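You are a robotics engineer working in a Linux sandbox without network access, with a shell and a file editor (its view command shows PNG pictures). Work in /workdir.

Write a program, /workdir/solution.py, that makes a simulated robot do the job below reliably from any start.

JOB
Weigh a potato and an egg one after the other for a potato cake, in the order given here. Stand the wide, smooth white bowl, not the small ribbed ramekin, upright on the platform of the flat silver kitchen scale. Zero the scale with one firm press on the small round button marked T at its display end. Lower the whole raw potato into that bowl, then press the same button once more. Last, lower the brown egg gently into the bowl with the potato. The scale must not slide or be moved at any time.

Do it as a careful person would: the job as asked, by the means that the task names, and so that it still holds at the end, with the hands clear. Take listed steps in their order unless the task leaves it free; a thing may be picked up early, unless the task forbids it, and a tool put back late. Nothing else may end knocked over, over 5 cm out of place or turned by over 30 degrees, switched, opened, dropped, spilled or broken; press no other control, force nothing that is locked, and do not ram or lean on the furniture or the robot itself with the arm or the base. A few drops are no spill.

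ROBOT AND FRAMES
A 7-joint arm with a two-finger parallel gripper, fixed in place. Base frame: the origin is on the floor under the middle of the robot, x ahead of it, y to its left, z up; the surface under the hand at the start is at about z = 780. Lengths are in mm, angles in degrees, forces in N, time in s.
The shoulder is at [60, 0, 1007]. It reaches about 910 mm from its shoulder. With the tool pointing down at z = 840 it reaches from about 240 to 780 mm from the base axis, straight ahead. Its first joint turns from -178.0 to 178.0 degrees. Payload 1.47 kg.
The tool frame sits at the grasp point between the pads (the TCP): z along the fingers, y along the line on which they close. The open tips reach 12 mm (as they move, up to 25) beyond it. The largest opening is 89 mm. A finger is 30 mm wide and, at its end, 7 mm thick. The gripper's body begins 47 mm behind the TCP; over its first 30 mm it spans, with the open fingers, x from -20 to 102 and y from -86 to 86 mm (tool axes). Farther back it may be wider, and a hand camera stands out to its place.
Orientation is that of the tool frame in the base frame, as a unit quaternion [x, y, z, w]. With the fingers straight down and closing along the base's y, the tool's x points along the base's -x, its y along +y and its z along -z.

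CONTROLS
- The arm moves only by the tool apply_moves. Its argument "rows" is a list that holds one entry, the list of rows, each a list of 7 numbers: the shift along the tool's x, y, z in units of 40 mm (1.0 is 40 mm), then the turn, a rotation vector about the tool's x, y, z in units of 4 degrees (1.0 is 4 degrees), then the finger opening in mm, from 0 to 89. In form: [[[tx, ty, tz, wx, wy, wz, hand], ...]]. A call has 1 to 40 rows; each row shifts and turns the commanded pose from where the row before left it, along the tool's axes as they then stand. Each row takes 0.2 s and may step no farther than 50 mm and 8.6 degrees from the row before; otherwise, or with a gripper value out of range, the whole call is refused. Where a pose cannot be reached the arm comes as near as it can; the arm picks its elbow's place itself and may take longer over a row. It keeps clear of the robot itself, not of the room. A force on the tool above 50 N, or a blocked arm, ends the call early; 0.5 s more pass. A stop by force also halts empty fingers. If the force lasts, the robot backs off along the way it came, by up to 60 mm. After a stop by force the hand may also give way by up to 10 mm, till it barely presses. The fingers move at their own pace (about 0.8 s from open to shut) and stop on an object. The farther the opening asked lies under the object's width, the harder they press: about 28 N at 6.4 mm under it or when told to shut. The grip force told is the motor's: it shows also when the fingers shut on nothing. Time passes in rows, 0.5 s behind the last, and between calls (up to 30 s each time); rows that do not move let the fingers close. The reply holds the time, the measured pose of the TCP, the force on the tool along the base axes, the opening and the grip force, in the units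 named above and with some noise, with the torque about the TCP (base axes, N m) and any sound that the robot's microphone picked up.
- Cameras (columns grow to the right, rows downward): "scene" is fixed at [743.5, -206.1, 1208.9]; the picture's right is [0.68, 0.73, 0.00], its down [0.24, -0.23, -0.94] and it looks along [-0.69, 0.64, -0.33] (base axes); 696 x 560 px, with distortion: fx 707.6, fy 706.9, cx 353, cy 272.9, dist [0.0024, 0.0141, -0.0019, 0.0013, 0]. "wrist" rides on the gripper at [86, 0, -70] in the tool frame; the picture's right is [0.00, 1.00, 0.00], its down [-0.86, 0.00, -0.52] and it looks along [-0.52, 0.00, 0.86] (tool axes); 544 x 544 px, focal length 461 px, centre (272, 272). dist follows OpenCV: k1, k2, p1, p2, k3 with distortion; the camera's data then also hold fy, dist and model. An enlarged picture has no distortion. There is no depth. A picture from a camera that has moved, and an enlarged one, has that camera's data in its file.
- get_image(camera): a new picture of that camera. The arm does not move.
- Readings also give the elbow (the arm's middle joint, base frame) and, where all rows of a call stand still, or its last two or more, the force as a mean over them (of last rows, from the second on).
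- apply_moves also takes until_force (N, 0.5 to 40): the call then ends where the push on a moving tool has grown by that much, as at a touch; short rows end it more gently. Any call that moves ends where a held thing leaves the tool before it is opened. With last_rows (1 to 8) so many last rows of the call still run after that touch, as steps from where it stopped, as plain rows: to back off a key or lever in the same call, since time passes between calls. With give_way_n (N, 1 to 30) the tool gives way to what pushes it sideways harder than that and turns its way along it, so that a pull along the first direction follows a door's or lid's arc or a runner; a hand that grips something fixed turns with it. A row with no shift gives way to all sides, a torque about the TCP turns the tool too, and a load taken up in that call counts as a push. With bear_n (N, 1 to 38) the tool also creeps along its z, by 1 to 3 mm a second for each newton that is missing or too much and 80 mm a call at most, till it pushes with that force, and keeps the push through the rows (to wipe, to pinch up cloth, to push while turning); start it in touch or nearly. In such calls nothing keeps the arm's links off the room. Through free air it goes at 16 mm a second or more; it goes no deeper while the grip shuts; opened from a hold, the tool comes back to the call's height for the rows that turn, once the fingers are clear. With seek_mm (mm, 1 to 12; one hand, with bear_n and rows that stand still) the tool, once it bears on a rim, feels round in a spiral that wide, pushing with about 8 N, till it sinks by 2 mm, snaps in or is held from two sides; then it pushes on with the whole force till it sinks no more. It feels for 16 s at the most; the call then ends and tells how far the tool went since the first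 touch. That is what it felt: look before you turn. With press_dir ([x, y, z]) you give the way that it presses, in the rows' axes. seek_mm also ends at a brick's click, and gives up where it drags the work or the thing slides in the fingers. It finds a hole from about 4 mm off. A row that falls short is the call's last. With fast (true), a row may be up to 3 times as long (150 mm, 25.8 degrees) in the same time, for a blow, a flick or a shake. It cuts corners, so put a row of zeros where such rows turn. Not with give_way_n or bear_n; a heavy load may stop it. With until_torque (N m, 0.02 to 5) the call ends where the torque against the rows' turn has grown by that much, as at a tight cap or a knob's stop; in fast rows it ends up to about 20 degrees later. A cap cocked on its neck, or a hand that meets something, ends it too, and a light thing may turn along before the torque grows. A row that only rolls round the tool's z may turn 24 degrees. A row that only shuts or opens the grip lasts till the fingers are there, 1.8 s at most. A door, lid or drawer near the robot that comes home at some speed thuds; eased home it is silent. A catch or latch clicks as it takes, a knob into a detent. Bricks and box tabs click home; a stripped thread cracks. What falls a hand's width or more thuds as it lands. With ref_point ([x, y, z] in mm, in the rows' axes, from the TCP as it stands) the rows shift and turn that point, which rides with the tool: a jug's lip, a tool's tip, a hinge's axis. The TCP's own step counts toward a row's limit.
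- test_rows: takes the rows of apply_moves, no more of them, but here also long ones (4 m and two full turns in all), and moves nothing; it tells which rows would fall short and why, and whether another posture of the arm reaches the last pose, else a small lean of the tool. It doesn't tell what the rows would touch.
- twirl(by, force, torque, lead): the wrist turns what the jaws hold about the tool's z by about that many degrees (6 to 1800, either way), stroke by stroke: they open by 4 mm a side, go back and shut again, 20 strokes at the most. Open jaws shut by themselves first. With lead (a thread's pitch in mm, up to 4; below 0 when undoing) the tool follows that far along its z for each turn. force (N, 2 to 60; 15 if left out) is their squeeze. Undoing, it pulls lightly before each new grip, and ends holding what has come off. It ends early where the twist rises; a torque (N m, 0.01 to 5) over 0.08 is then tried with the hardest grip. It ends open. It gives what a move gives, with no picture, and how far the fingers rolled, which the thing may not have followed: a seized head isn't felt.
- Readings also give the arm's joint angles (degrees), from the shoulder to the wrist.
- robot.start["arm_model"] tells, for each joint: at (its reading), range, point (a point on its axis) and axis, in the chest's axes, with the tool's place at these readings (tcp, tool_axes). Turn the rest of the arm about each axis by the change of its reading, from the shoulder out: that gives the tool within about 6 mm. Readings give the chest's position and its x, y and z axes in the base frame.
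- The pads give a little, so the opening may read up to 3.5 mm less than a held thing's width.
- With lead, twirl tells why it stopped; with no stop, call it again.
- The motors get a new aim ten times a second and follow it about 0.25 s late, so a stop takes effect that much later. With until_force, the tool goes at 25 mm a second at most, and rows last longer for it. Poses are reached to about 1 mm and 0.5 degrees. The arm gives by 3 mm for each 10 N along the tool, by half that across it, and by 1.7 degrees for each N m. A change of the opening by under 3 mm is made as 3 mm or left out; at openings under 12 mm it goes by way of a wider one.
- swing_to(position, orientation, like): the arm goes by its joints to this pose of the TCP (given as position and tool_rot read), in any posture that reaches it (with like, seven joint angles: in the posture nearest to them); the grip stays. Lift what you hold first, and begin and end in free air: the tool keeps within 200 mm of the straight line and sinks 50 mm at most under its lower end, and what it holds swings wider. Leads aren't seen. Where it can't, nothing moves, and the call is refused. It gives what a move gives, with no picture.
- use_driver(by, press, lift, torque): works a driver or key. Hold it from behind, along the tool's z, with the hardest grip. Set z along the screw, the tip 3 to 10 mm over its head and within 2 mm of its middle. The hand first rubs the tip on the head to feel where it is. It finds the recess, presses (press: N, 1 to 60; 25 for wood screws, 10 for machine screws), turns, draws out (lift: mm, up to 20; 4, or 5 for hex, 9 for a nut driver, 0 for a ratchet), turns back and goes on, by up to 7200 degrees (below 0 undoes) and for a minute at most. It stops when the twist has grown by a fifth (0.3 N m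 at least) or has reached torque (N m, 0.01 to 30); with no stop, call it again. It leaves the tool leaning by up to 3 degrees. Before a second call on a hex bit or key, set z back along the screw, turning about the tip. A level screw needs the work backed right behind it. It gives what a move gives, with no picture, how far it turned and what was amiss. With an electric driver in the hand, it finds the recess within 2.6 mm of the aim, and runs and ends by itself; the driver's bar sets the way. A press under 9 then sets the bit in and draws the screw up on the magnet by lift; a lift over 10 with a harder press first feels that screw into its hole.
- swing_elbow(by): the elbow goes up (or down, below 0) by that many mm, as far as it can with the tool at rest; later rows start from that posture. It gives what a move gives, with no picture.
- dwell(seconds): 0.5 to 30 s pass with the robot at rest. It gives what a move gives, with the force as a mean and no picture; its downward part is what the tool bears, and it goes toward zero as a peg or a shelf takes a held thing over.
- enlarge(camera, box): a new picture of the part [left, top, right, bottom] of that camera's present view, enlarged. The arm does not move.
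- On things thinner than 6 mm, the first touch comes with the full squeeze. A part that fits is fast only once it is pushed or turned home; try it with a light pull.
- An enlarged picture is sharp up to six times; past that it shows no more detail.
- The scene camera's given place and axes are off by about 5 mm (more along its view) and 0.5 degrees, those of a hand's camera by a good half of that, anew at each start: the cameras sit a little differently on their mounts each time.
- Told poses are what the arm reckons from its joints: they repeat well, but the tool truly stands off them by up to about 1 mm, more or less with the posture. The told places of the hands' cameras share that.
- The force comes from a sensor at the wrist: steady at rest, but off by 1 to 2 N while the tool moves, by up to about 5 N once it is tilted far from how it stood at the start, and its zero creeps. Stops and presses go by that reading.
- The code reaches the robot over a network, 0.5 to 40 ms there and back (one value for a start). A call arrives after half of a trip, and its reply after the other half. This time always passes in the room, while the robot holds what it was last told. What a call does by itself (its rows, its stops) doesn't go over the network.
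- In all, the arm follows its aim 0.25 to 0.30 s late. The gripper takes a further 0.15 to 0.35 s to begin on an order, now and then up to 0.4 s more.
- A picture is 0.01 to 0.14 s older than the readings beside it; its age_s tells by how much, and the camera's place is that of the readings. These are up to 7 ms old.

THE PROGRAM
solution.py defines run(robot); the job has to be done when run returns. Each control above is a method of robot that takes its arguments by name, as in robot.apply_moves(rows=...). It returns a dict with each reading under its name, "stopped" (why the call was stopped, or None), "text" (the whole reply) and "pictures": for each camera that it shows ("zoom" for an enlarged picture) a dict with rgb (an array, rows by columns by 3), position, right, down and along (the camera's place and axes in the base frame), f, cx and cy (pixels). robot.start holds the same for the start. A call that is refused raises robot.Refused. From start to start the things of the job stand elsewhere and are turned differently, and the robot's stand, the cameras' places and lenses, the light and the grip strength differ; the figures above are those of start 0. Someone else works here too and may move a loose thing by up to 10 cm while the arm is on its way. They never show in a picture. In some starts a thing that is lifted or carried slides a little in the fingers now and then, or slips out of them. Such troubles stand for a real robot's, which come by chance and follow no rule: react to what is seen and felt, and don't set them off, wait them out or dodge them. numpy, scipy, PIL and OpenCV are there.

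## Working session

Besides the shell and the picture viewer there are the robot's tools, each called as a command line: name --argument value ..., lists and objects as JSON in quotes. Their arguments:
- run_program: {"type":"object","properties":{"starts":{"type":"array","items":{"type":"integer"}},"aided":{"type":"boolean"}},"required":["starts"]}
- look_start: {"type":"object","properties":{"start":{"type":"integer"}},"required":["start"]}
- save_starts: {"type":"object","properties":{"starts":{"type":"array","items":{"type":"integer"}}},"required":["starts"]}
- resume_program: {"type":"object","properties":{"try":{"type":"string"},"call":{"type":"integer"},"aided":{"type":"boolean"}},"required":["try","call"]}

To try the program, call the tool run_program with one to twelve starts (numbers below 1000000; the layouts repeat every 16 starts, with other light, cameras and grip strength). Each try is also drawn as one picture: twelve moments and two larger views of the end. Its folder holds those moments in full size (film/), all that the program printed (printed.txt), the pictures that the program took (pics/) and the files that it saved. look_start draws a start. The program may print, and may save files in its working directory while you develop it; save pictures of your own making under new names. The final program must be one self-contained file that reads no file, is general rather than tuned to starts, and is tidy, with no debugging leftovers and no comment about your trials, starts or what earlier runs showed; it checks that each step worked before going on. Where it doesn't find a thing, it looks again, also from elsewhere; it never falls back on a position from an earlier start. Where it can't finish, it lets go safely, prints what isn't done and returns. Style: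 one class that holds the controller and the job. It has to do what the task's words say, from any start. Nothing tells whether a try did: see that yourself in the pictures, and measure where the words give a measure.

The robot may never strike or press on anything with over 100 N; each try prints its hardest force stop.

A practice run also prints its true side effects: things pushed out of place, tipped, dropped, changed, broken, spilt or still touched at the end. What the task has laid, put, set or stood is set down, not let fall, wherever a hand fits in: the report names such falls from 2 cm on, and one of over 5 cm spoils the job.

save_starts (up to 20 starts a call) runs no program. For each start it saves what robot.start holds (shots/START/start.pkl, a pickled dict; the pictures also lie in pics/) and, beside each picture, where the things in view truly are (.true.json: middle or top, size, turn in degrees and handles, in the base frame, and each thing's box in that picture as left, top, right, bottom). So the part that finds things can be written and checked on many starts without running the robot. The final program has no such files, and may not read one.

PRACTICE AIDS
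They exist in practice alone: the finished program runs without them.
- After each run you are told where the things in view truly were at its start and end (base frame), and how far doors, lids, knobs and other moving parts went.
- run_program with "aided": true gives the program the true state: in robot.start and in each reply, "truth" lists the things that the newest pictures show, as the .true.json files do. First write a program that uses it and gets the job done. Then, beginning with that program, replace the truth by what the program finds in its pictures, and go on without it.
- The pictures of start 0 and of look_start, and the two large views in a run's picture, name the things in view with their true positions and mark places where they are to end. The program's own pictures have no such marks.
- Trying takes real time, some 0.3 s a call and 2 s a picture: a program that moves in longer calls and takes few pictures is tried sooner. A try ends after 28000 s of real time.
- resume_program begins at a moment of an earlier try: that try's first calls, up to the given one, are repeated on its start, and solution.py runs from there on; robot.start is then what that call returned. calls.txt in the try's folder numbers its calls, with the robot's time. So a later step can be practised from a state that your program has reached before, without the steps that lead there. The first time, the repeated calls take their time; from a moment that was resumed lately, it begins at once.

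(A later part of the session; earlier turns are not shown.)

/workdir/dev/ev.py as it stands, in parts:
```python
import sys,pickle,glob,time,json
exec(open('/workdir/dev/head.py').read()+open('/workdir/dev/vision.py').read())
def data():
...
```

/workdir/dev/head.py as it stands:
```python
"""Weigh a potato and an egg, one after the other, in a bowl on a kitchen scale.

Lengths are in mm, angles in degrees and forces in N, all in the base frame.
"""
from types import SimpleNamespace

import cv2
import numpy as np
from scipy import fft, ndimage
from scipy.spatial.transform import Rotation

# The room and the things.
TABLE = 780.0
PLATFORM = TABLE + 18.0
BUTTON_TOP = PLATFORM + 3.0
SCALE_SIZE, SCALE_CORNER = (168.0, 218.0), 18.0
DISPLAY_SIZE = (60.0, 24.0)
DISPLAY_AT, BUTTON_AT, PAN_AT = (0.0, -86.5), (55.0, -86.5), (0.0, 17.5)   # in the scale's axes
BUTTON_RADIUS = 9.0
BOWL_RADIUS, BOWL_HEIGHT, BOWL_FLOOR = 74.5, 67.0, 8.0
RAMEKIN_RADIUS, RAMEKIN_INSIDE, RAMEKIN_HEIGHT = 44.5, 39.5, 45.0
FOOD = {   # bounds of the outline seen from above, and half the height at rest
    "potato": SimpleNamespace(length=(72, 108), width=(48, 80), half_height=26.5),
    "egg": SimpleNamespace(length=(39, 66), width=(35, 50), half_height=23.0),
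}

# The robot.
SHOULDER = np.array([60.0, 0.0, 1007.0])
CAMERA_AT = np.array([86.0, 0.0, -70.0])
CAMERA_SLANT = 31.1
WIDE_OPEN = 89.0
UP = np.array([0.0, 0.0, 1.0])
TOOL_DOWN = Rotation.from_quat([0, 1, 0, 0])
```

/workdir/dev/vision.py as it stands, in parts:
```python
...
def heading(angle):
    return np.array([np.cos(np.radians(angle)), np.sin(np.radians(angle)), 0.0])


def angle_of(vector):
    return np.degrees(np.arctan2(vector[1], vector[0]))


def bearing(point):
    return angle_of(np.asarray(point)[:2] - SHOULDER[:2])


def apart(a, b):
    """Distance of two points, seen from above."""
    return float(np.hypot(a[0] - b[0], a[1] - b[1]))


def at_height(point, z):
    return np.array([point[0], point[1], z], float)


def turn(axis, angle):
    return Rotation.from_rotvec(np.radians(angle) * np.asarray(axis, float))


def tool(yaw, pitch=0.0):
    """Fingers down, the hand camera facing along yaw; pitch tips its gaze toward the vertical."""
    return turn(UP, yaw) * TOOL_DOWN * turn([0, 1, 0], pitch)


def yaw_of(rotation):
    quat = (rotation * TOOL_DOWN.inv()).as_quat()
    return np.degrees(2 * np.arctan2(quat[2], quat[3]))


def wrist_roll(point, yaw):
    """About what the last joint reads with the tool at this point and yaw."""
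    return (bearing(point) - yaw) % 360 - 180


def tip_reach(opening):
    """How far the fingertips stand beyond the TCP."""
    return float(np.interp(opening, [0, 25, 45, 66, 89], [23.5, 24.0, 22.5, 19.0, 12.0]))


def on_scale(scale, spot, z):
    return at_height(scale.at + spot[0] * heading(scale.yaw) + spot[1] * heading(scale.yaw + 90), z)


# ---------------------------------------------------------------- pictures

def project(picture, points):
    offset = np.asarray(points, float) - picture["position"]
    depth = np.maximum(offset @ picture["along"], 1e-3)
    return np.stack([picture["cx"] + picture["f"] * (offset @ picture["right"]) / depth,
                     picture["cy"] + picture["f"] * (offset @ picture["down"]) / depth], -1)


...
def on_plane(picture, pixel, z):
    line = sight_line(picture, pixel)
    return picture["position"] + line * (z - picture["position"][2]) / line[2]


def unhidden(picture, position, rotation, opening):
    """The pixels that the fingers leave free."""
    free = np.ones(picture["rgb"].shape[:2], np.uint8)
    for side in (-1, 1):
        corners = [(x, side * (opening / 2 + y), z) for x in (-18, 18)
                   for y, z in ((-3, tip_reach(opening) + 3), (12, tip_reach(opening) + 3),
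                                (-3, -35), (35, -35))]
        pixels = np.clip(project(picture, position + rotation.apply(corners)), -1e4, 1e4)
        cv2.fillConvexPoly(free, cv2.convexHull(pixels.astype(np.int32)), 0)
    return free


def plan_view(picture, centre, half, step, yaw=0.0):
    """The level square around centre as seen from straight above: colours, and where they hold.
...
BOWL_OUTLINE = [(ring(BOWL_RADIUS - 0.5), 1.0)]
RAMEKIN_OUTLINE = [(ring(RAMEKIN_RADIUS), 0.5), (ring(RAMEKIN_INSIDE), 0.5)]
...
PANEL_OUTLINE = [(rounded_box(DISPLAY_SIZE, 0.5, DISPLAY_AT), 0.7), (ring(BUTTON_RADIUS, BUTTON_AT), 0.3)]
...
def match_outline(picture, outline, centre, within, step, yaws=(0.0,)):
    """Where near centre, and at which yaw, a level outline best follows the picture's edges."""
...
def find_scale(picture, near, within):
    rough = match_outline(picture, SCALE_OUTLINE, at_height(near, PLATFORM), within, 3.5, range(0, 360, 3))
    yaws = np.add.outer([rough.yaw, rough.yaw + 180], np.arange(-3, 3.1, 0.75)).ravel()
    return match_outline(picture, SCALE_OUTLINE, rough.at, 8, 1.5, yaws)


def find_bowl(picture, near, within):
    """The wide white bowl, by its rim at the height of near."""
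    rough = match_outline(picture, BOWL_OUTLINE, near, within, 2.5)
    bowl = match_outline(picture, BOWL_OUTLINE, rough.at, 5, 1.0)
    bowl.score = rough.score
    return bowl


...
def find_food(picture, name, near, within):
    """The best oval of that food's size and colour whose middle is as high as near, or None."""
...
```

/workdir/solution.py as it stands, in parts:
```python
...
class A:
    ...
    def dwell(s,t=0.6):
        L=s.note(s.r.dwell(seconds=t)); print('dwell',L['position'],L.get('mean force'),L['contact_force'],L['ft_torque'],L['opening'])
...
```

View /tmp/m0.png

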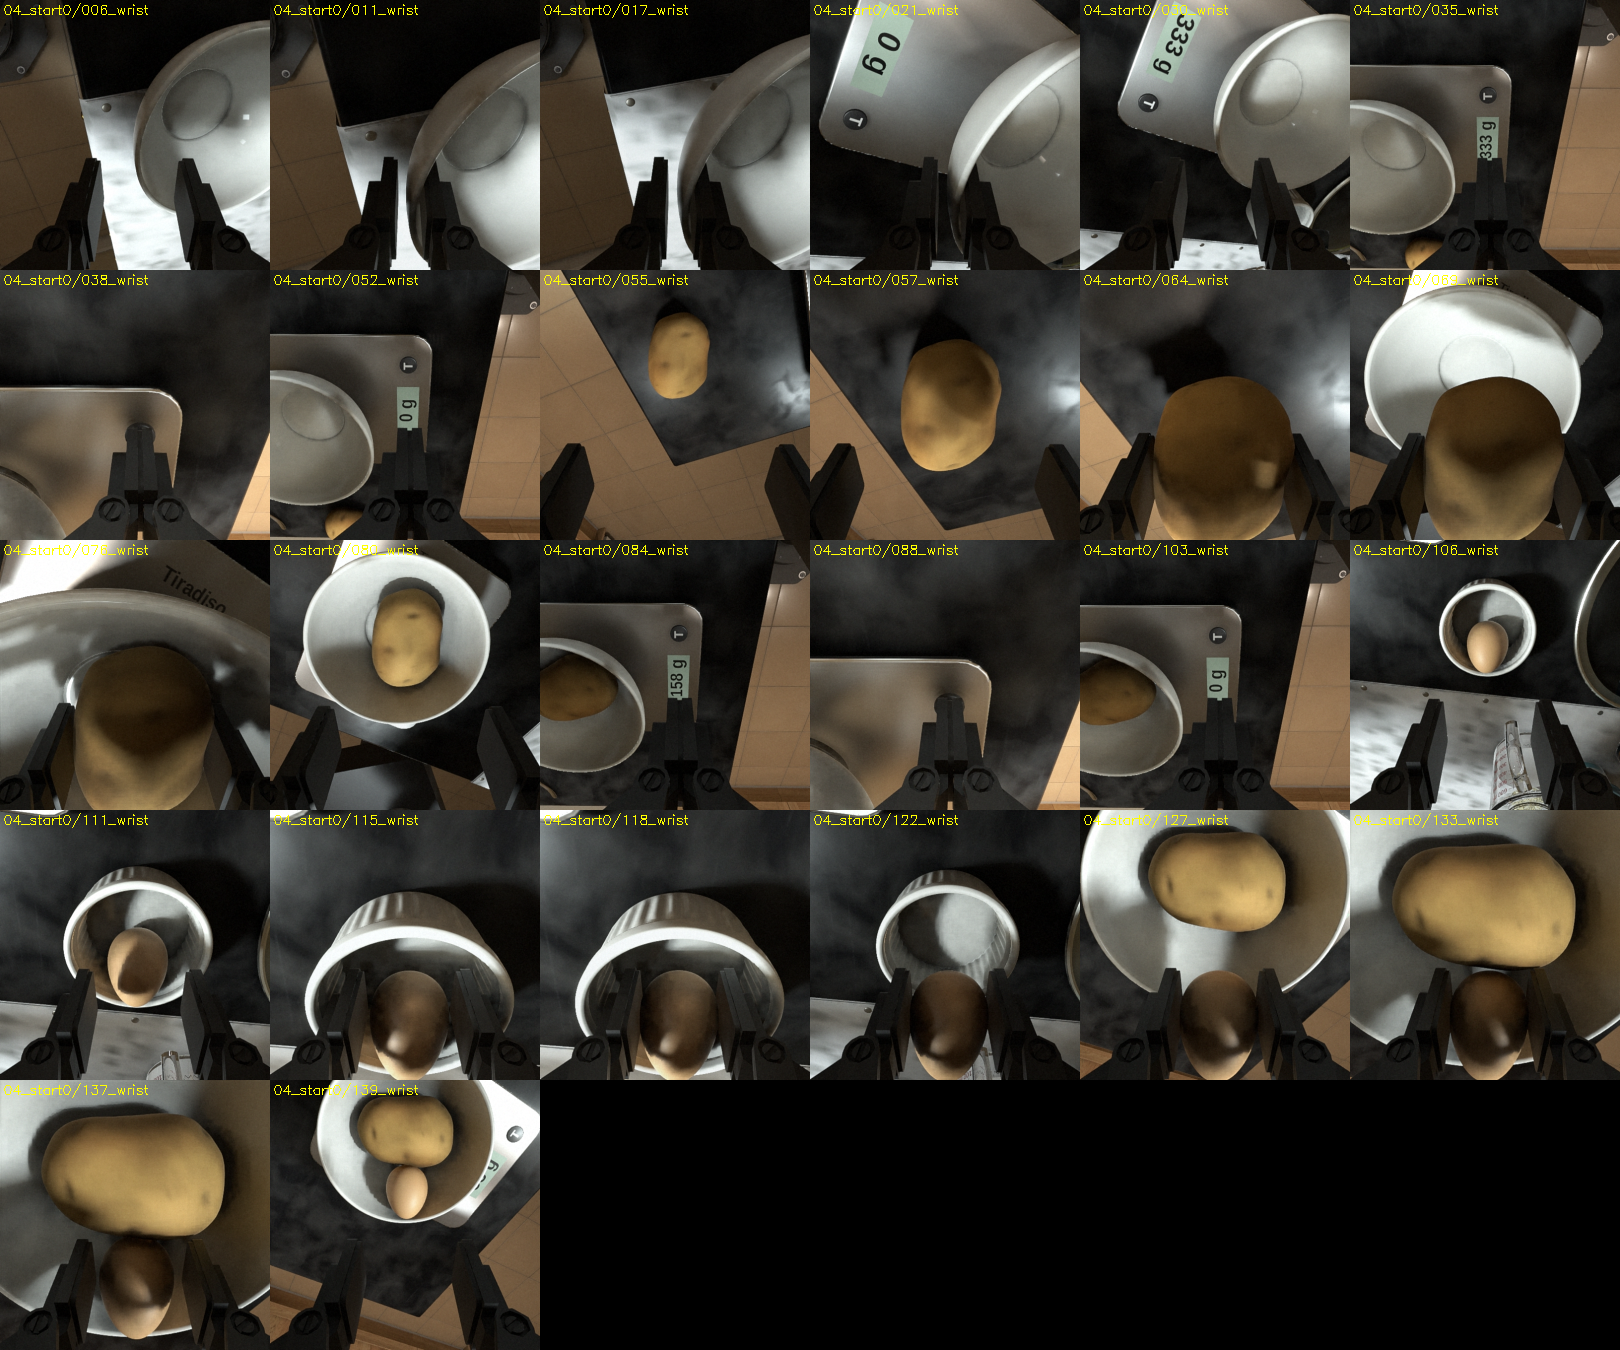

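```bash
cd /workdir; python3 - <<'E'
s=open('dev/vision.py').read()
s=s.replace('''def tip_reach(opening):''','''def reachable(position, rotation):
    """Whether the arm takes this pose with some room left in its joints."""
    along, outward = rotation.apply(UP), heading(bearing(position))
    across = outward - along * (outward @ along)
    wrist = position - WRIST_BEHIND * along - WRIST_ASIDE * across / np.linalg.norm(across)
    return (ARM_SPAN[0] < np.linalg.norm(wrist - SHOULDER) < ARM_SPAN[1]
            and abs(wrist_roll(position, yaw_of(rotation))) < 150)


def tip_reach(opening):''')
s=s.replace('''# ---------------------------------------------------------------- pictures
''','''# ---------------------------------------------------------------- room for the hand

def hand_points(opening):
    """Points on the fingers, their links, the gripper's body and the camera, in tool axes."""
    finger = [(x, y, back) for x in (-15, -7, 0, 7, 15) for y in (0, 7) for back in (0, 6, 12, 20, 30, 40)]
    finger += [(x, y, back) for x in (-8, 0, 8)
               for y, back in ((13, 9), (13, 16), (13, 26), (19, 43), (27, 50), (35, 57), (43, 63), (50, 70))]
    points = [(x, opening / 2 + y, tip_reach(opening) - back) for x, y, back in finger]
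    points += [(x, y, -44) for x in (-24, 0, 24) for y in (0, 25, 50)]
    points += [(-55, 15, -84), (78, 15, -77), (100, 15, -64), (116, 15, -84)]
    return np.concatenate([points, np.multiply(points, [1, -1, 1])])


def solid(core, profile):
    """All that lies under a profile of (distance from a level core rectangle, height)."""
    out, height = np.mgrid[0:160:0.5, -100:100:0.5]
    inside = height < np.interp(out, *np.transpose(profile), right=-np.inf)
    field = ndimage.distance_transform_edt(~inside) - ndimage.distance_transform_edt(inside)
    return SimpleNamespace(core=core, distance=0.5 * field)


def dome(radius, height):
    return [(radius * np.sin(a), height * np.cos(a)) for a in np.linspace(0, np.pi / 2, 20)]


SOLIDS = {
    "scale": solid(np.divide(SCALE_SIZE, 2) - SCALE_CORNER, [(0, 0), (SCALE_CORNER, 0)]),
    "bowl": solid((0, 0), [(0, -59), (34, -59), (46, -47.5), (55.5, -38), (61.5, -28), (66, -18),
                           (69, -8), (70.5, 1), (75, 1)]),
    "ramekin": solid((0, 0), [(0, -37), (36, -37), (38, -32), (38.5, -8), (39.5, 1), (45, 1)]),
    "potato": solid((14, 0), dome(33, 27)),
    "egg": solid((5, 0), dome(22, 25)),
}


def gap_to(name, thing, points):
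    """How far each point keeps off that thing; below zero it is inside or under it."""
    offset = points - thing.at
    out = np.hypot(*(np.maximum(np.abs(offset @ heading(thing.yaw + 90 * axis)) - half, 0)
                     for axis, half in enumerate(SOLIDS[name].core)))
    return ndimage.map_coordinates(SOLIDS[name].distance, [2 * out, 2 * (offset[..., 2] + 100)],
                                   order=1, mode="nearest")


# ---------------------------------------------------------------- pictures
''')
s=s.replace('''def unhidden(picture''','''def remounted(picture, mount):
    """The picture with its camera shifted (mm) and turned (degrees) by mount, in its own axes."""
    axes = np.array([picture["right"], picture["down"], picture["along"]])
    right, down, along = Rotation.from_rotvec(mount[3:] @ axes, degrees=True).apply(axes)
    return dict(picture, position=picture["position"] + mount[:3] @ axes, right=right, down=down, along=along)


def unhidden(picture''')
s=s.replace('''def find_bowl(picture''','''def find_panel(picture, scale):
    """The scale once more, from its display and button alone, where it is thought to be."""
    return match_outline(picture, PANEL_OUTLINE, scale.at, 12, 0.7, scale.yaw + np.arange(-2, 2.1, 0.5))


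def digits_shown(picture, scale):
    """How many digits the display shows, from the width of its centred text; None if unreadable."""
    step = 0.4
    colours, valid = plan_view(picture, on_scale(scale, DISPLAY_AT, PLATFORM), 28.5, step, scale.yaw)
    band = slice(len(valid) // 2 - int(8 / step), len(valid) // 2 + int(8 / step))
    grey = colours[band].mean(2)
    inked = np.flatnonzero((grey < 0.65 * np.percentile(grey, 80)).mean(0) > 0.15)
    if not valid[band].all() or len(inked) < 10:
        return None
    return 1 + max(0, round(((inked[-1] - inked[0]) * step - 30) / 11.5))


def find_bowl(picture''')
open('dev/vision.py','w').write(s)
s=open('dev/head.py').read()
s=s.replace('''CAMERA_AT =''','''WRIST_BEHIND, WRIST_ASIDE = 247.0, 76.0   # from the TCP to the wrist's middle
ARM_SPAN = (220.0, 630.0)                 # from the shoulder to the wrist's middle
CAMERA_AT =''')
s=s.replace('''from scipy import fft, ndimage''','from scipy import fft, ndimage, optimize')
s=s.replace('''TOOL_DOWN = Rotation.from_quat([0, 1, 0, 0])
''','''TOOL_DOWN = Rotation.from_quat([0, 1, 0, 0])

# The job.
BOWL_SPOT = (PAN_AT[0] - 3.0, PAN_AT[1] + 5.0)   # leaves the hand room at the button
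TRAVEL_HEIGHT = TABLE + 155.0
VIEW_DISTANCE = {"scale": 380.0, "bowl": 330.0, "potato": 270.0, "egg": 235.0}
LEAST_SCORE = {"scale": 0.48, "bowl": 0.55, "potato": 0.3, "egg": 0.3}
ATTEMPTS = 7
''')
s=s.replace('''    "potato": SimpleNamespace(length=(72, 108), width=(48, 80), half_height=26.5),
    "egg": SimpleNamespace(length=(39, 66), width=(35, 50), half_height=23.0),
''','''    "potato": SimpleNamespace(length=(72, 108), width=(48, 80), half_height=26.5,
                              slack=18.0, margin=6.0, depth=10.0, squeeze=9.0),
    "egg": SimpleNamespace(length=(39, 66), width=(35, 50), half_height=24.0,
                           slack=5.5, margin=1.5, depth=9.0, squeeze=5.0),
''').replace('''FOOD = {   # bounds of the outline seen from above, and half the height at rest
''','''
# Bounds of each food's outline from above and half its height at rest. Then for its grasp: how much
# wider the fingers open, the room they like beside them, how far under its middle their tips go,
# and how far under its width they are told to close.
FOOD = {
''').replace("RAMEKIN_HEIGHT = 44.5, 39.5, 45.0","RAMEKIN_HEIGHT, RAMEKIN_FLOOR = 44.5, 39.5, 45.0, 8.0")
s=s.replace("from types import","from itertools import product\nfrom types import")
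open('dev/head.py','w').write(s)
E
cat > dev/job.py <<'E'
class Weighing:
    """Moves the arm, keeps track of the things on the table, and does the job's steps."""

    def __init__(self, robot):
        self.robot = robot
        self.now = robot.start
        self.grip = WIDE_OPEN
        self.mount = np.zeros(6)
        self.things = {}
        self.first_bearing = bearing(self.position)

    # ------------------------------------------------------------ controller

    @property
    def position(self):
        return np.array(self.now["position"], float)

    @property
    def rotation(self):
        return Rotation.from_quat(self.now["tool_rot"])

    def rows_to(self, position, rotation, pace, spin):
        """Rows along a straight line, turning the way round that the last joint allows."""
        ends = ((self.position, self.rotation), (position, rotation))
        yaws = [bearing(p) - 180 - wrist_roll(p, yaw_of(r)) for p, r in ends]
        leans = [turn(UP, -yaw) * r for yaw, (_, r) in zip(yaws, ends)]
        tipping = (leans[0].inv() * leans[1]).as_rotvec(degrees=True)
        way, swivel = position - self.position, yaws[1] - yaws[0]
        count = int(np.ceil(max(1, np.linalg.norm(way) / pace, (abs(swivel) + np.linalg.norm(tipping)) / spin)))
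        path = [turn(UP, yaws[0] + swivel * t) * leans[0] * turn(tipping, t) for t in np.linspace(0, 1, count + 1)]
        return [[*(a.inv().apply(way / count) / 40).tolist(),
                 *((a.inv() * b).as_rotvec(degrees=True) / 4).tolist(), float(self.grip)]
                for a, b in zip(path, path[1:])]

    def move(self, position, rotation=None, pace=45.0, spin=8.4, **stops):
        """Go straight to a pose at pace mm and spin degrees a row; False if something stopped it."""
        rows = self.rows_to(position, self.rotation if rotation is None else rotation, pace, spin)
        for first in range(0, len(rows), 40):
            self.now = self.robot.apply_moves(rows=[rows[first:first + 40]], **stops)
            if self.now["stopped"]:
                return False
        return True

    def shift(self, way, **how):
        return self.move(self.position + way, **how)

    def rest(self, seconds=0.5):
        """Let the arm settle; gives the mean force on the tool."""
        self.now = self.robot.dwell(seconds=seconds)
        return np.array(self.now.get("mean force", self.now["contact_force"]))

    def settle_at(self, position, rotation):
        """Take out what a longer move left over; False if the arm can't get there."""
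        for _ in range(3):
            self.rest()
            if np.linalg.norm(position - self.position) < 0.7:
                break
            self.move(position, rotation, pace=15, spin=4)
        return (np.linalg.norm(position - self.position) < 3
                and np.degrees((self.rotation.inv() * rotation).magnitude()) < 3)

    def set_grip(self, opening):
        self.grip = float(np.clip(opening, 0, WIDE_OPEN))
        self.now = self.robot.apply_moves(rows=[[[0, 0, 0, 0, 0, 0, self.grip]]])

    def holding(self):
        return self.now["opening"] > self.grip + 1.2 and self.now["finger_force"] > 2.5

    def rise(self):
        if self.position[2] < TRAVEL_HEIGHT - 3:
            self.move(at_height(self.position, TRAVEL_HEIGHT), pace=25)

    def travel(self, position, rotation, opening=WIDE_OPEN):
        """Take the empty hand to a pose, over everything on the table."""
        self.rise()
        self.grip = opening
        self.move(at_height(position, max(position[2], TRAVEL_HEIGHT)), rotation)
        if position[2] < TRAVEL_HEIGHT:
            self.move(position, rotation, pace=20)

    def set_down(self, height, weight):
        """Lower the held thing, expected to land with the TCP at height, till it is borne."""
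        hanging, start = self.rest(0.8), self.position
        self.move(at_height(start, height - 4), pace=0.9, until_force=1.5 + weight / 2)
        for _ in range(30):
            push = self.rest() - hanging
            if not self.holding():
                return False
            sideways = np.hypot(*push[:2])
            if sideways > max(0.5, 0.35 * push[2]) and apart(self.position, start) < 8:
                self.shift(at_height(0.6 * push / sideways, 0))
            elif push[2] > weight + 0.2:
                return True
            else:
                self.shift(-0.7 * UP)
        return push[2] > weight / 2

    def let_go(self, slack):
        self.set_grip(self.now["opening"] + slack)
        self.rest()
        self.shift(self.rotation.apply([0, 0, -40]), pace=5)
        self.rise()

    # ------------------------------------------------------------ looking

    def picture(self):
        self.rest()
        picture = remounted(self.robot.get_image(camera="wrist")["pictures"]["wrist"], self.mount)
        return dict(picture, free=unhidden(picture, self.position, self.rotation, self.now["opening"]))

    def look_at(self, point, distance, side=0.0):
        """A picture with the point in its middle, from as nearly above it as the arm can manage."""
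        for pitch, swivel in product((CAMERA_SLANT, 20, 10, 0, 42), (side, side / 2, 0, 90)):
            rotation = tool(bearing(point) - 180 + swivel, pitch)
            gaze = (rotation * turn([0, 1, 0], -CAMERA_SLANT)).apply(UP)
            position = point - distance * gaze - rotation.apply(CAMERA_AT)
            if reachable(position, rotation):
                self.travel(position, rotation)
                return self.picture()
        raise RuntimeError("a place that has to be looked at is out of reach")

    def support(self, name, point):
        """Height of what that thing stands on, were it at this point."""
        if name in FOOD:
            for vessel, radius, depth in (("bowl", BOWL_RADIUS, BOWL_HEIGHT - BOWL_FLOOR),
                                          ("ramekin", RAMEKIN_INSIDE, RAMEKIN_HEIGHT - RAMEKIN_FLOOR)):
                if vessel in self.things and apart(point, self.things[vessel].at) < radius - 10:
                    return self.things[vessel].at[2] - depth
        if "scale" in self.things and gap_to("scale", self.things["scale"], at_height(point, TABLE)[None]) < 0:
            return PLATFORM
        return TABLE

    def detect(self, name, picture, near, within):
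        """The thing as this picture shows it within that distance of near, or None."""
        if name == "scale":
            found = find_scale(picture, near, within)
        else:
            lift = BOWL_HEIGHT if name == "bowl" else FOOD[name].half_height
            for _ in range(2):
                level = at_height(near, self.support(name, near) + lift)
                found = (find_bowl(picture, level, within) if name == "bowl"
                         else find_food(picture, name, level, within))
                if found is None:
                    return None
                near, within = found.at, 25
        return found if found.score > LEAST_SCORE[name] and apart(found.at, SHOULDER) < 820 else None

    def overviews(self):
        """Pictures from high up, fanning out from where the hand began; then from other places."""
        for radius, shift, side in ((470, 0, 0), (600, 17, 40), (380, -17, -40)):
            for offset in (0, -35, 35, -70, 70, -105, 105):
                direction = self.first_bearing + offset + shift
                if -30 < direction < 125:
                    spot = at_height(SHOULDER + radius * heading(direction), TABLE)
                    yield spot, self.look_at(spot, 490, side)

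    def survey(self):
        """Note roughly where everything is."""
        for spot, picture in islice(self.overviews(), 5):
            for name in LEAST_SCORE:
                found = self.detect(name, picture, spot, 330)
                if found and (name not in self.things or found.score > self.things[name].score):
                    self.things[name] = found
            if len(self.things) == len(LEAST_SCORE):
                return

    def leads(self, name):
        """Places where the thing may be: where it was, near there, then anywhere."""
        if name in self.things:
            last = self.things[name].at
            yield last
            views = chain(((last, self.look_at(last, 440, side)) for side in (0, 70)), self.overviews())
        else:
            views = self.overviews()
        for spot, picture in views:
            found = self.detect(name, picture, spot, 330)
            if found:
                yield found.at

    def locate(self, name):
        """Find the thing and measure it in a close, centred view; gives it and that picture."""
        for lead in self.leads(name):
            misses = 0
            for _ in range(4):
                picture = self.look_at(lead, VIEW_DISTANCE[name], 70 * misses)
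                found = self.detect(name, picture, lead, 130)
                if found and apart(found.at, lead) < 30:
                    self.things[name] = found
                    return found, picture
                lead, misses = (found.at, misses) if found else (lead, misses + 1)
                if misses > 1:
                    break
        raise RuntimeError(f"the {name} is nowhere to be seen")

    def calibrate(self):
        """Work out how the hand camera sits on its mount, by seeing the display from all round."""
        scale, _ = self.locate("scale")
        sightings = []
        for distance, side, spot in ((380, 0, PAN_AT), (240, -120, DISPLAY_AT), (240, 0, (0, -40)),
                                     (240, 120, DISPLAY_AT)):
            picture = self.look_at(on_scale(scale, spot, PLATFORM), distance, side)
            panel = find_panel(picture, scale)
            if panel.score > 0.5:
                sightings.append((picture, project(picture, on_scale(panel, DISPLAY_AT, PLATFORM))))
        if len(sightings) < 3:
            return

        def misfit(mount):
            places = np.array([on_plane(remounted(p, mount), pixel, PLATFORM) for p, pixel in sightings])
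            return np.append((places - places.mean(0)) / 0.5, mount / [3, 3, 3, 0.3, 0.3, 0.3])

        fit = optimize.least_squares(misfit, np.zeros(6))
        if fit.cost < 25:
            self.mount = self.mount + fit.x

    def read_display(self):
        """How many digits the scale shows. Also keeps the scale's place exact."""
        for side in (0, 60, -60, 0):
            scale = self.things["scale"]
            picture = self.look_at(on_scale(scale, (15, DISPLAY_AT[1]), PLATFORM), 260, side)
            panel = find_panel(picture, scale)
            if panel.score > 0.55:
                self.things["scale"] = panel
                digits = digits_shown(picture, panel)
                if digits:
                    return digits
            elif side < 0:
                self.locate("scale")
        raise RuntimeError("the scale's display can't be read")

    # ------------------------------------------------------------ planning

    def gaps(self, points, ignoring=()):
        """How far each point keeps off the table and the known things."""
        return np.min([points[..., 2] - TABLE] + [gap_to(name, thing, points)
                                                  for name, thing in self.things.items()
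                                                  if name not in ignoring], 0)

    def room(self, position, rotation, opening, ignoring=()):
        return self.gaps(position + rotation.apply(hand_points(opening)), ignoring).min()

    @staticmethod
    def cheapest(options, purpose):
        """The option of least cost, out of tuples that begin with their cost."""
        if not options:
            raise RuntimeError(f"the arm has no way to {purpose}")
        return min(options, key=lambda option: option[0])[1:]

    def plan_bowl_grasp(self, bowl, goal):
        """A pinch across the rim, leaning with the wall, that also serves at the goal."""
        options = []
        toward_robot = angle_of(2 * SHOULDER - bowl.at - goal)
        for swivel, facing in product(range(-180, 180, 10), (90, -90)):
            side = toward_robot + swivel
            rotation = turn(heading(side + 90), 17) * tool(side + facing)
            offset = (BOWL_RADIUS - 2.5) * heading(side) - 2 * UP
            ends = (bowl.at + offset, goal + offset)
            if all(reachable(end + lift * UP, rotation) for end in ends for lift in (0, 70)):
                room = min(self.room(end, rotation, 40, ["bowl"]) for end in ends)
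                roll = max(abs(wrist_roll(end, side + facing)) for end in ends)
                options.append((abs(swivel) + 0.3 * roll - 8 * min(room, 20), ends[0], rotation))
        return self.cheapest(options, "take the bowl")

    def plan_food_grasp(self, name, food):
        """A grasp across the food's narrow side, as central as the things around it allow."""
        kind, options = FOOD[name], []
        nudges = np.array(list(product(np.arange(-12, 12.1, 1.0), [0], np.arange(-5, 0.1, 1.0))))
        for swivel, flip, lean in product(range(-42, 43, 6), (0, 180), (0, 12, 24)):
            width = np.hypot(food.width * np.cos(np.radians(swivel)), food.length * np.sin(np.radians(swivel)))
            opening = min(width + kind.slack, WIDE_OPEN)
            rotation = turn(heading(bearing(food.at) - 90), lean) * tool(food.yaw + swivel + flip)
            middle = food.at + rotation.apply([0, 0, kind.depth - tip_reach(width)])
            if opening < width + 5 or not all(reachable(middle + lift * UP, rotation) for lift in (0, 110)):
                continue
            places = middle + rotation.apply(nudges)
            hand = rotation.apply(np.concatenate([hand_points(opening), hand_points(width)]))
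            room = self.gaps(places[:, None] + hand, [name]).min(1)
            cost = (0.5 * np.abs(nudges[:, 0]) - 0.6 * nudges[:, 2] - 2 * np.minimum(room, kind.margin)
                    + 0.2 * abs(swivel) + 0.2 * lean + 0.005 * abs(wrist_roll(middle, yaw_of(rotation))))
            options.append((cost.min(), places[cost.argmin()], rotation, opening, width))
        return self.cheapest(options, f"take the {name}")

    def plan_potato_place(self, potato, position, rotation):
        """Lay the potato to one side of the bowl's floor, which leaves the egg the other side."""
        bowl, options = self.things["bowl"], []
        floor = bowl.at - (BOWL_HEIGHT - BOWL_FLOOR - FOOD["potato"].half_height) * UP
        away = bowl.at - self.things["egg"].at if "egg" in self.things else heading(bearing(bowl.at) + 90)
        for side, swivel, flip, roll, aside in product((90, -90), (0, -35, 35), (90, -90), (0, 5, 10), range(0, 15, 2)):
            side += bearing(bowl.at) + swivel
            change = turn(heading(side - 90), roll) * turn(UP, side + flip - potato.yaw)
            place = floor + aside * heading(side) + change.apply(position - potato.at)
            if all(reachable(place + lift * UP, change * rotation) for lift in (0, 90)):
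                room = self.room(place, change * rotation, potato.width + 5, ["potato"])
                cost = 0.05 * abs(swivel) - 4 * min(room, 1.5) - aside - 0.4 * roll - np.sign(away @ heading(side))
                options.append((cost, place, change * rotation))
        return self.cheapest(options, "put the potato into the bowl")

    def plan_egg_place(self, egg, position, rotation):
        """The lowest place beside the potato that the egg and the fingers can both get down to."""
        bowl, options = self.things["bowl"], []
        levels = bowl.at[2] + np.arange(-38.0, 30.0)
        for side, flip in product(range(0, 360, 10), (0, 180)):
            change = turn(UP, side + flip - yaw_of(rotation))
            hold = change.apply(position - egg.at)
            if not all(reachable(bowl.at + hold + lift * UP, change * rotation) for lift in (0, 60)):
                continue
            hand = hold + (change * rotation).apply(hand_points(egg.width + 3))
            hand = hand[hand[:, 2] < 50]
            for out in range(30, 50, 2):
                middles = at_height(bowl.at + out * heading(side), 0) + levels[:, None] * UP
                fits = np.minimum(self.gaps(middles, ["egg"]) - 22,
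                                  self.gaps(middles[:, None] + hand, ["egg"]).min(1)) > 0
                if fits.any():
                    middle = middles[fits.argmax()]
                    options.append((middle[2], middle + hold, change * rotation))
        return self.cheapest(options, "put the egg into the bowl")

    def bowl_route(self, start, goal):
        """Waypoints that take the low-carried bowl around the egg's ramekin and the potato."""
        route, way = [], at_height(goal - start, 0)
        for name in FOOD:
            if name in self.things and np.linalg.norm(way) > 50:
                other = self.things[name].at
                share = (other - start) @ way / (way @ way)
                beside = at_height(start + share * way - other, 0)
                if 0.1 < share < 0.9 and np.linalg.norm(beside) < 150:
                    route.append((share, other + 150 * heading(angle_of(beside))))
        return [point for _, point in sorted(route, key=lambda stop: stop[0])] + [goal]

    # ------------------------------------------------------------ handling

    def take(self, name, position, rotation, opening, closed):
        """Come down on the thing, grip it and lift it a little; gives its weight, or None."""
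        thing, along = self.things[name], rotation.apply(UP)
        hover = position - (70 if name == "bowl" else 60) * along
        self.travel(hover, rotation, opening)
        if not self.settle_at(hover, rotation) or not self.still_there(name, thing):
            return None
        empty = self.rest()
        self.move(position - 32 * along, rotation, pace=5, until_force=3)
        if not self.now["stopped"]:
            self.settle_at(position - 32 * along, rotation)
            self.move(position, rotation, pace=1.5, until_force=3)
        if (position - self.position) @ along > 5:
            self.move(hover, rotation, pace=8)
            return None
        self.set_grip(closed)
        self.rest()
        if self.holding():
            self.shift(15 * UP, pace=3)
        weight = empty[2] - self.rest(0.8)[2]
        if self.holding():
            return max(weight, 0.3)
        self.set_grip(opening)
        return None

    def still_there(self, name, thing):
        """A last look from just above the grasp."""
        picture = self.picture()
        if name == "bowl":
            found = match_outline(picture, BOWL_OUTLINE, thing.at, 25, 1.5)
            found = found if found.score > 0.25 else None
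        else:
            found = find_food(picture, name, thing.at, 30)
        return found is not None and apart(found.at, thing.at) < 7

    def carry(self, position, rotation=None, pace=14.0):
        """Move the held thing; False if it has left the fingers."""
        if not self.move(position, rotation, pace=pace, spin=6) and self.holding():
            raise RuntimeError("the hand met something on its way")
        return self.holding()

    def move_bowl(self, bowl, goal):
        position, rotation = self.plan_bowl_grasp(bowl, goal)
        weight = self.take("bowl", position, rotation, 40, 0)
        if weight is None:
            return
        offset = position - bowl.at
        height = goal[2] + offset[2] + 27
        route = [bowl.at] + self.bowl_route(bowl.at, goal)
        if all(self.carry(at_height(point + offset, height), rotation, pace=10) for point in route):
            self.settle_at(at_height(goal + offset, height), rotation)
            if not self.set_down(goal[2] + offset[2], weight) and self.holding():
                raise RuntimeError("the bowl doesn't come to stand on the scale")
        bowl.at = at_height(self.position - offset, bowl.at[2])
        self.let_go(24)

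    def move_food(self, name, food):
        position, rotation, opening, width = self.plan_food_grasp(name, food)
        plan_place = self.plan_potato_place if name == "potato" else self.plan_egg_place
        place, facing = plan_place(food, position, rotation)
        weight = self.take(name, position, rotation, opening, width - FOOD[name].squeeze)
        if weight is None:
            return False
        height = self.things["bowl"].at[2] + FOOD[name].half_height + 22 + position[2] - food.at[2]
        above, done = at_height(place, height), False
        if (self.carry(at_height(position, height), rotation) and self.carry(above, facing)
                and self.settle_at(above, facing) and self.carry(place + 25 * UP, facing, pace=6)):
            done = self.set_down(place[2], weight)
        if self.holding() and not done:
            raise RuntimeError(f"the {name} doesn't come to rest in the bowl")
        food.at = at_height(self.position, food.at[2])
        self.let_go(7)
        return done

    def press_button(self, force):
        """One press with the shut fingertips, straight down, the hand turned clear of the bowl."""
        button, options = on_scale(self.things["scale"], BUTTON_AT, BUTTON_TOP), []
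        for yaw, aside in product(range(0, 360, 5), (-4, 0, 4)):
            position = button + aside * heading(yaw) + tip_reach(0) * UP
            if reachable(position, tool(yaw)):
                room = self.room(position - 3 * UP, tool(yaw), 0, ["scale"])
                options.append((0.5 * abs(aside) - min(room, 20), position, tool(yaw)))
        position, rotation = self.cheapest(options, "reach the button")
        self.travel(position + 50 * UP, rotation, 0)
        self.move(position + 6 * UP, rotation, pace=5, until_force=4)
        if self.now["stopped"] or not self.settle_at(position + 6 * UP, rotation):
            return
        down, up = [0, 0, 0.5 / 40, 0, 0, 0, 0], [0, 0, -5 / 40, 0, 0, 0, 0]
        rows = [down] * int(22 + 0.7 * force) + [up] * 4
        self.now = self.robot.apply_moves(rows=[rows], until_force=force, last_rows=4)

    # ------------------------------------------------------------ the job

    def stand_bowl(self):
        self.survey()
        self.calibrate()
        for _ in range(ATTEMPTS):
            goal = on_scale(self.locate("scale")[0], BOWL_SPOT, PLATFORM + BOWL_HEIGHT)
            bowl, _ = self.locate("bowl")
            if apart(bowl.at, goal) < 12 and self.read_display() > 1:
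                return
            self.move_bowl(bowl, goal)
        raise RuntimeError("the bowl doesn't stand on the scale's platform")

    def zero_scale(self):
        for force in (6, 6, 12, 20):
            self.press_button(force)
            if self.read_display() == 1:
                return
        raise RuntimeError("the scale doesn't go to zero")

    def add(self, name):
        for _ in range(ATTEMPTS):
            food, picture = self.locate(name)
            if name == "egg":
                ramekin = match_outline(picture, RAMEKIN_OUTLINE, at_height(food.at, TABLE + RAMEKIN_HEIGHT), 90, 0.8)
                if ramekin.score > 0.4:
                    self.things["ramekin"] = ramekin
            if apart(food.at, self.things["bowl"].at) > BOWL_RADIUS - 10:
                if not self.move_food(name, food):
                    continue
                food, picture = self.locate(name)
            bowl = self.locate("bowl")[0]
            if apart(food.at, bowl.at) < BOWL_RADIUS - 10 and self.read_display() > 1:
                return
        raise RuntimeError(f"the {name} isn't in the bowl")

    def give_up(self):
        """Put down whatever is held where it is, and draw the hand back."""
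        if self.holding():
            self.move(at_height(self.position, TABLE + 20), pace=2, until_force=2.5)
            self.let_go(12)
        self.rise()

    def run(self):
        steps = [("stand the bowl on the scale", self.stand_bowl),
                 ("zero the scale", self.zero_scale),
                 ("lower the potato into the bowl", lambda: self.add("potato")),
                 ("zero the scale again", self.zero_scale),
                 ("lower the egg into the bowl", lambda: self.add("egg"))]
        for number, (_, step) in enumerate(steps):
            try:
                step()
            except (RuntimeError, self.robot.Refused) as trouble:
                self.give_up()
                print(f"Stopped: {trouble}. Not done: {'; '.join(name for name, _ in steps[number:])}.")
                return
        self.shift(60 * UP)
        print("Done: the potato and the egg are weighed and lie in the bowl on the scale.")


def run(robot):
    Weighing(robot).run()
E
sed -i 's/from itertools import product/from itertools import chain, islice, product/' dev/head.py
cat > dev/debug.py <<'E'


# ======== practice-only logging
import pickle as _pk, time as _time, io as _io, traceback as _tb
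_LOG=open('log.txt','w'); _T={}; _PICS=[]
def _p(*a): print(*a,file=_LOG,flush=True)
def _fmt(v):
    if isinstance(v,np.ndarray): return str(np.round(v,1).tolist())
    if isinstance(v,Rotation): return f'R(yaw {yaw_of(v):.0f} z {np.round(v.apply(UP),2).tolist()})'
    if isinstance(v,SimpleNamespace): return '{'+' '.join(f'{k}={_fmt(x)}' for k,x in vars(v).items())+'}'
    if isinstance(v,dict): return '<pic>'
    if isinstance(v,(tuple,list)): return '('+', '.join(map(_fmt,v))+')'
    if isinstance(v,(float,np.floating)): return f'{v:.2f}'
    return str(v)
_N={'bowl':'serving dish','scale':'kitchen scale'}
class _Robot:
    def __init__(s,r): s.r=r; s.start=r.start; s.Refused=r.Refused; s.n=0; s.note(r.start)
    def note(s,rep):
        t=rep.get('truth') or []
        if isinstance(t,dict): t=t['things']
        for x in t:
            o=_T.get(x['name'])
            if o and 'centre' in x and (np.abs(np.subtract(o['centre'],x['centre'])).max()>0.5 or o.get('tilt')!=x.get('tilt')):
                _p('      TRUE',x['name'],x['centre'],x.get('yaw'),x.get('tilt'))
            _T[x['name']]=x
    def __getattr__(s,k):
        def f(**a):
            L=getattr(s.r,k)(**a); s.n+=1
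            if k in('apply_moves','dwell','swing_to'):
                h=[l for l in L['text'].split('\n') if l.startswith('heard')]
                _p(f"    #{s.n} {L['time_s']:.0f}s {k[:5]} {len(a['rows'][0]) if 'rows' in a else ''}",L['position'],'F',L.get('mean force',L['contact_force']),'T',L['ft_torque'],'o',L['opening'],L['finger_force'],'j',np.round(L['joint angles']).astype(int).tolist() if k!='dwell' else '',('STOP '+L['stopped'][:150]) if L['stopped'] else '',*h)
            s.note(L); return L
        return f
def _wrap(name):
    g=getattr(Weighing,name)
    def f(s,*a,**k):
        t=_time.process_time()
        if name not in('detect','picture'): _p('>',name,_fmt(a))
        r=g(s,*a,**k)
        if name=='picture':
            _PICS.append(dict(n=s.robot.n,pic={k:v for k,v in r.items() if k not in('rgb','free')},pose=(s.position,s.rotation.as_quat(),s.now['opening']),truth=dict(_T),things=_pk.loads(_pk.dumps(s.things)))); _p('    pic',len(_PICS)); return r
        extra=''
        if name in('detect','locate'):
            x=r[0] if name=='locate' else r; tr=_T.get(_N.get(a[0],a[0]))
            if x and tr: extra=f"err {np.round(x.at[:2]-tr['centre'][:2],1).tolist()} dz {x.at[2]-tr['centre'][2]:.0f} dyaw {(x.yaw-tr['yaw']+90)%180-90:.1f}"
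        if name=='calibrate': extra=str(np.round(s.mount,2))
        _p('<',name,a[0] if name=='detect' else '',_fmt(r),extra,f'cpu {_time.process_time()-t:.1f}')
        return r
    setattr(Weighing,name,f)
for _n in ('picture','detect','locate','calibrate','read_display','plan_bowl_grasp','plan_food_grasp','plan_potato_place','plan_egg_place','take','still_there','set_down','press_button','let_go','give_up','move_food','move_bowl'):
    if hasattr(Weighing,_n): _wrap(_n)
def run(robot):
    w=Weighing(_Robot(robot))
    try: w.run()
    except Exception: _p(_tb.format_exc()); print('CRASH',_tb.format_exc()[-600:])
    _p('END',_fmt(tuple(w.things.items())))
    _pk.dump(_PICS,open('pics.pkl','wb'))
E
cat > dev/build.sh <<'E'
cd /workdir
cat dev/head.py dev/vision.py dev/job.py > dev/clean.py
if [ "$1" = final ]; then cp dev/clean.py solution.py; else cat dev/clean.py dev/debug.py > solution.py; fi
python3 -c "import ast;ast.parse(open('solution.py').read())"
E
bash dev/build.sh
```

```text
(no output)
```

run_program --starts '[0,2]' --aided true

```text
start 0: the program ran to its end; ended at 438 s after 285 calls; force stops 0; side effects: none; picture: runs/006_start0/film.png
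truly, at the start (base frame, mm): serving dish middle [327.0, 224.0, 814.0], turned -107.0 degrees; kitchen scale pan top [203.0, 487.0, 798.0], turned -45.0 degrees; kitchen scale tare button middle [169.0, 374.0, 799.0], slid to -0.0 (shut 0.0, open 2.0); potato middle [33.0, 634.0, 806.0], turned -158.0 degrees; egg middle [417.0, 463.0, 813.0], turned -53.0 degrees; kitchen scale middle [191.0, 474.0, 789.0], turned -45.0 degrees; measuring jug middle [586.0, 398.0, 833.0], turned -20.0 degrees; ramekin middle [403.0, 474.0, 803.0], turned -45.0 degrees; tub lid middle [707.0, 433.0, 832.0], turned -59.0 degrees; small glass bowl middle [709.0, 329.0, 801.0], turned -45.0 degrees; butter wrapper middle [771.0, 261.0, 811.0], its own corners [[748.0, 268.0, 810.0], [765.0, 238.0, 811.0], [794.0, 255.0, 811.0], [777.0, 284.0, 810.0]], 100% lying open; salt canister middle [710.0, 544.0, 848.0], turned 2.0 degrees; small glass bowl middle [770.0, 263.0, 801.0], turned -45.0 degrees; butter piece middle [772.0, 260.0, 798.0]
truly, at the end (base frame, mm): serving dish middle [206.0, 491.0, 832.0], turned -109.0 degrees; kitchen scale tare button middle [169.0, 374.0, 799.0], slid to -0.0 (shut 0.0, open 2.0); potato middle [198.0, 493.0, 834.0], turned -100.0 degrees; egg middle [418.0, 464.0, 813.0], turned -61.0 degrees; kitchen scale middle [191.0, 474.0, 789.0], turned -45.0 degrees; ramekin middle [403.0, 474.0, 803.0], turned -45.0 degrees; measuring jug middle [586.0, 398.0, 833.0], turned -20.0 degrees; glass pot lid middle [536.0, 655.0, 809.0], turned -45.0 degrees; tub lid middle [707.0, 433.0, 832.0], turned -59.0 degrees; cream cheese tub middle [707.0, 433.0, 806.0], turned -59.0 degrees; teaspoon middle [155.0, 721.0, 787.0], turned -33.0 degrees
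truly, parts that move: kitchen scale tare button slides from 0 (shut) to 2 (open) mm: -0 at the start, -0 to -0 on the way, -0 at the end
Stopped: the egg isn't in the bowl. Not done: lower the egg into the bowl.

start 2: the program ran to its end; ended at 201 s after 127 calls; force stops 0; side effects: none; picture: runs/006_start2/film.png
truly, at the start (base frame, mm): serving dish middle [483.0, 237.0, 814.0], turned 36.0 degrees; kitchen scale pan top [310.0, 522.0, 798.0], turned -45.0 degrees; kitchen scale tare button middle [275.0, 409.0, 799.0], slid to -0.0 (shut 0.0, open 2.0); potato middle [153.0, 595.0, 806.0], turned -49.0 degrees; egg middle [523.0, 498.0, 813.0], turned -53.0 degrees; kitchen scale middle [297.0, 509.0, 789.0], turned -45.0 degrees; ramekin middle [509.0, 509.0, 803.0], turned -45.0 degrees; measuring jug middle [692.0, 433.0, 833.0], turned -20.0 degrees
truly, at the end (base frame, mm): serving dish middle [312.0, 526.0, 832.0], turned 36.0 degrees; kitchen scale pan top [310.0, 522.0, 798.0], turned -45.0 degrees; kitchen scale tare button middle [275.0, 409.0, 799.0], slid to -0.0 (shut 0.0, open 2.0); potato middle [153.0, 595.0, 806.0], turned -49.0 degrees; egg middle [523.0, 498.0, 813.0], turned -53.0 degrees; kitchen scale middle [297.0, 509.0, 789.0], turned -45.0 degrees; ramekin middle [509.0, 509.0, 803.0], turned -45.0 degrees
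truly, parts that move: kitchen scale tare button slides from 0 (shut) to 2 (open) mm: -0 at the start, -0 to -0 on the way, -0 at the end
Stopped: the scale doesn't go to zero. Not done: zero the scale; lower the potato into the bowl; zero the scale again; lower the egg into the bowl.
```

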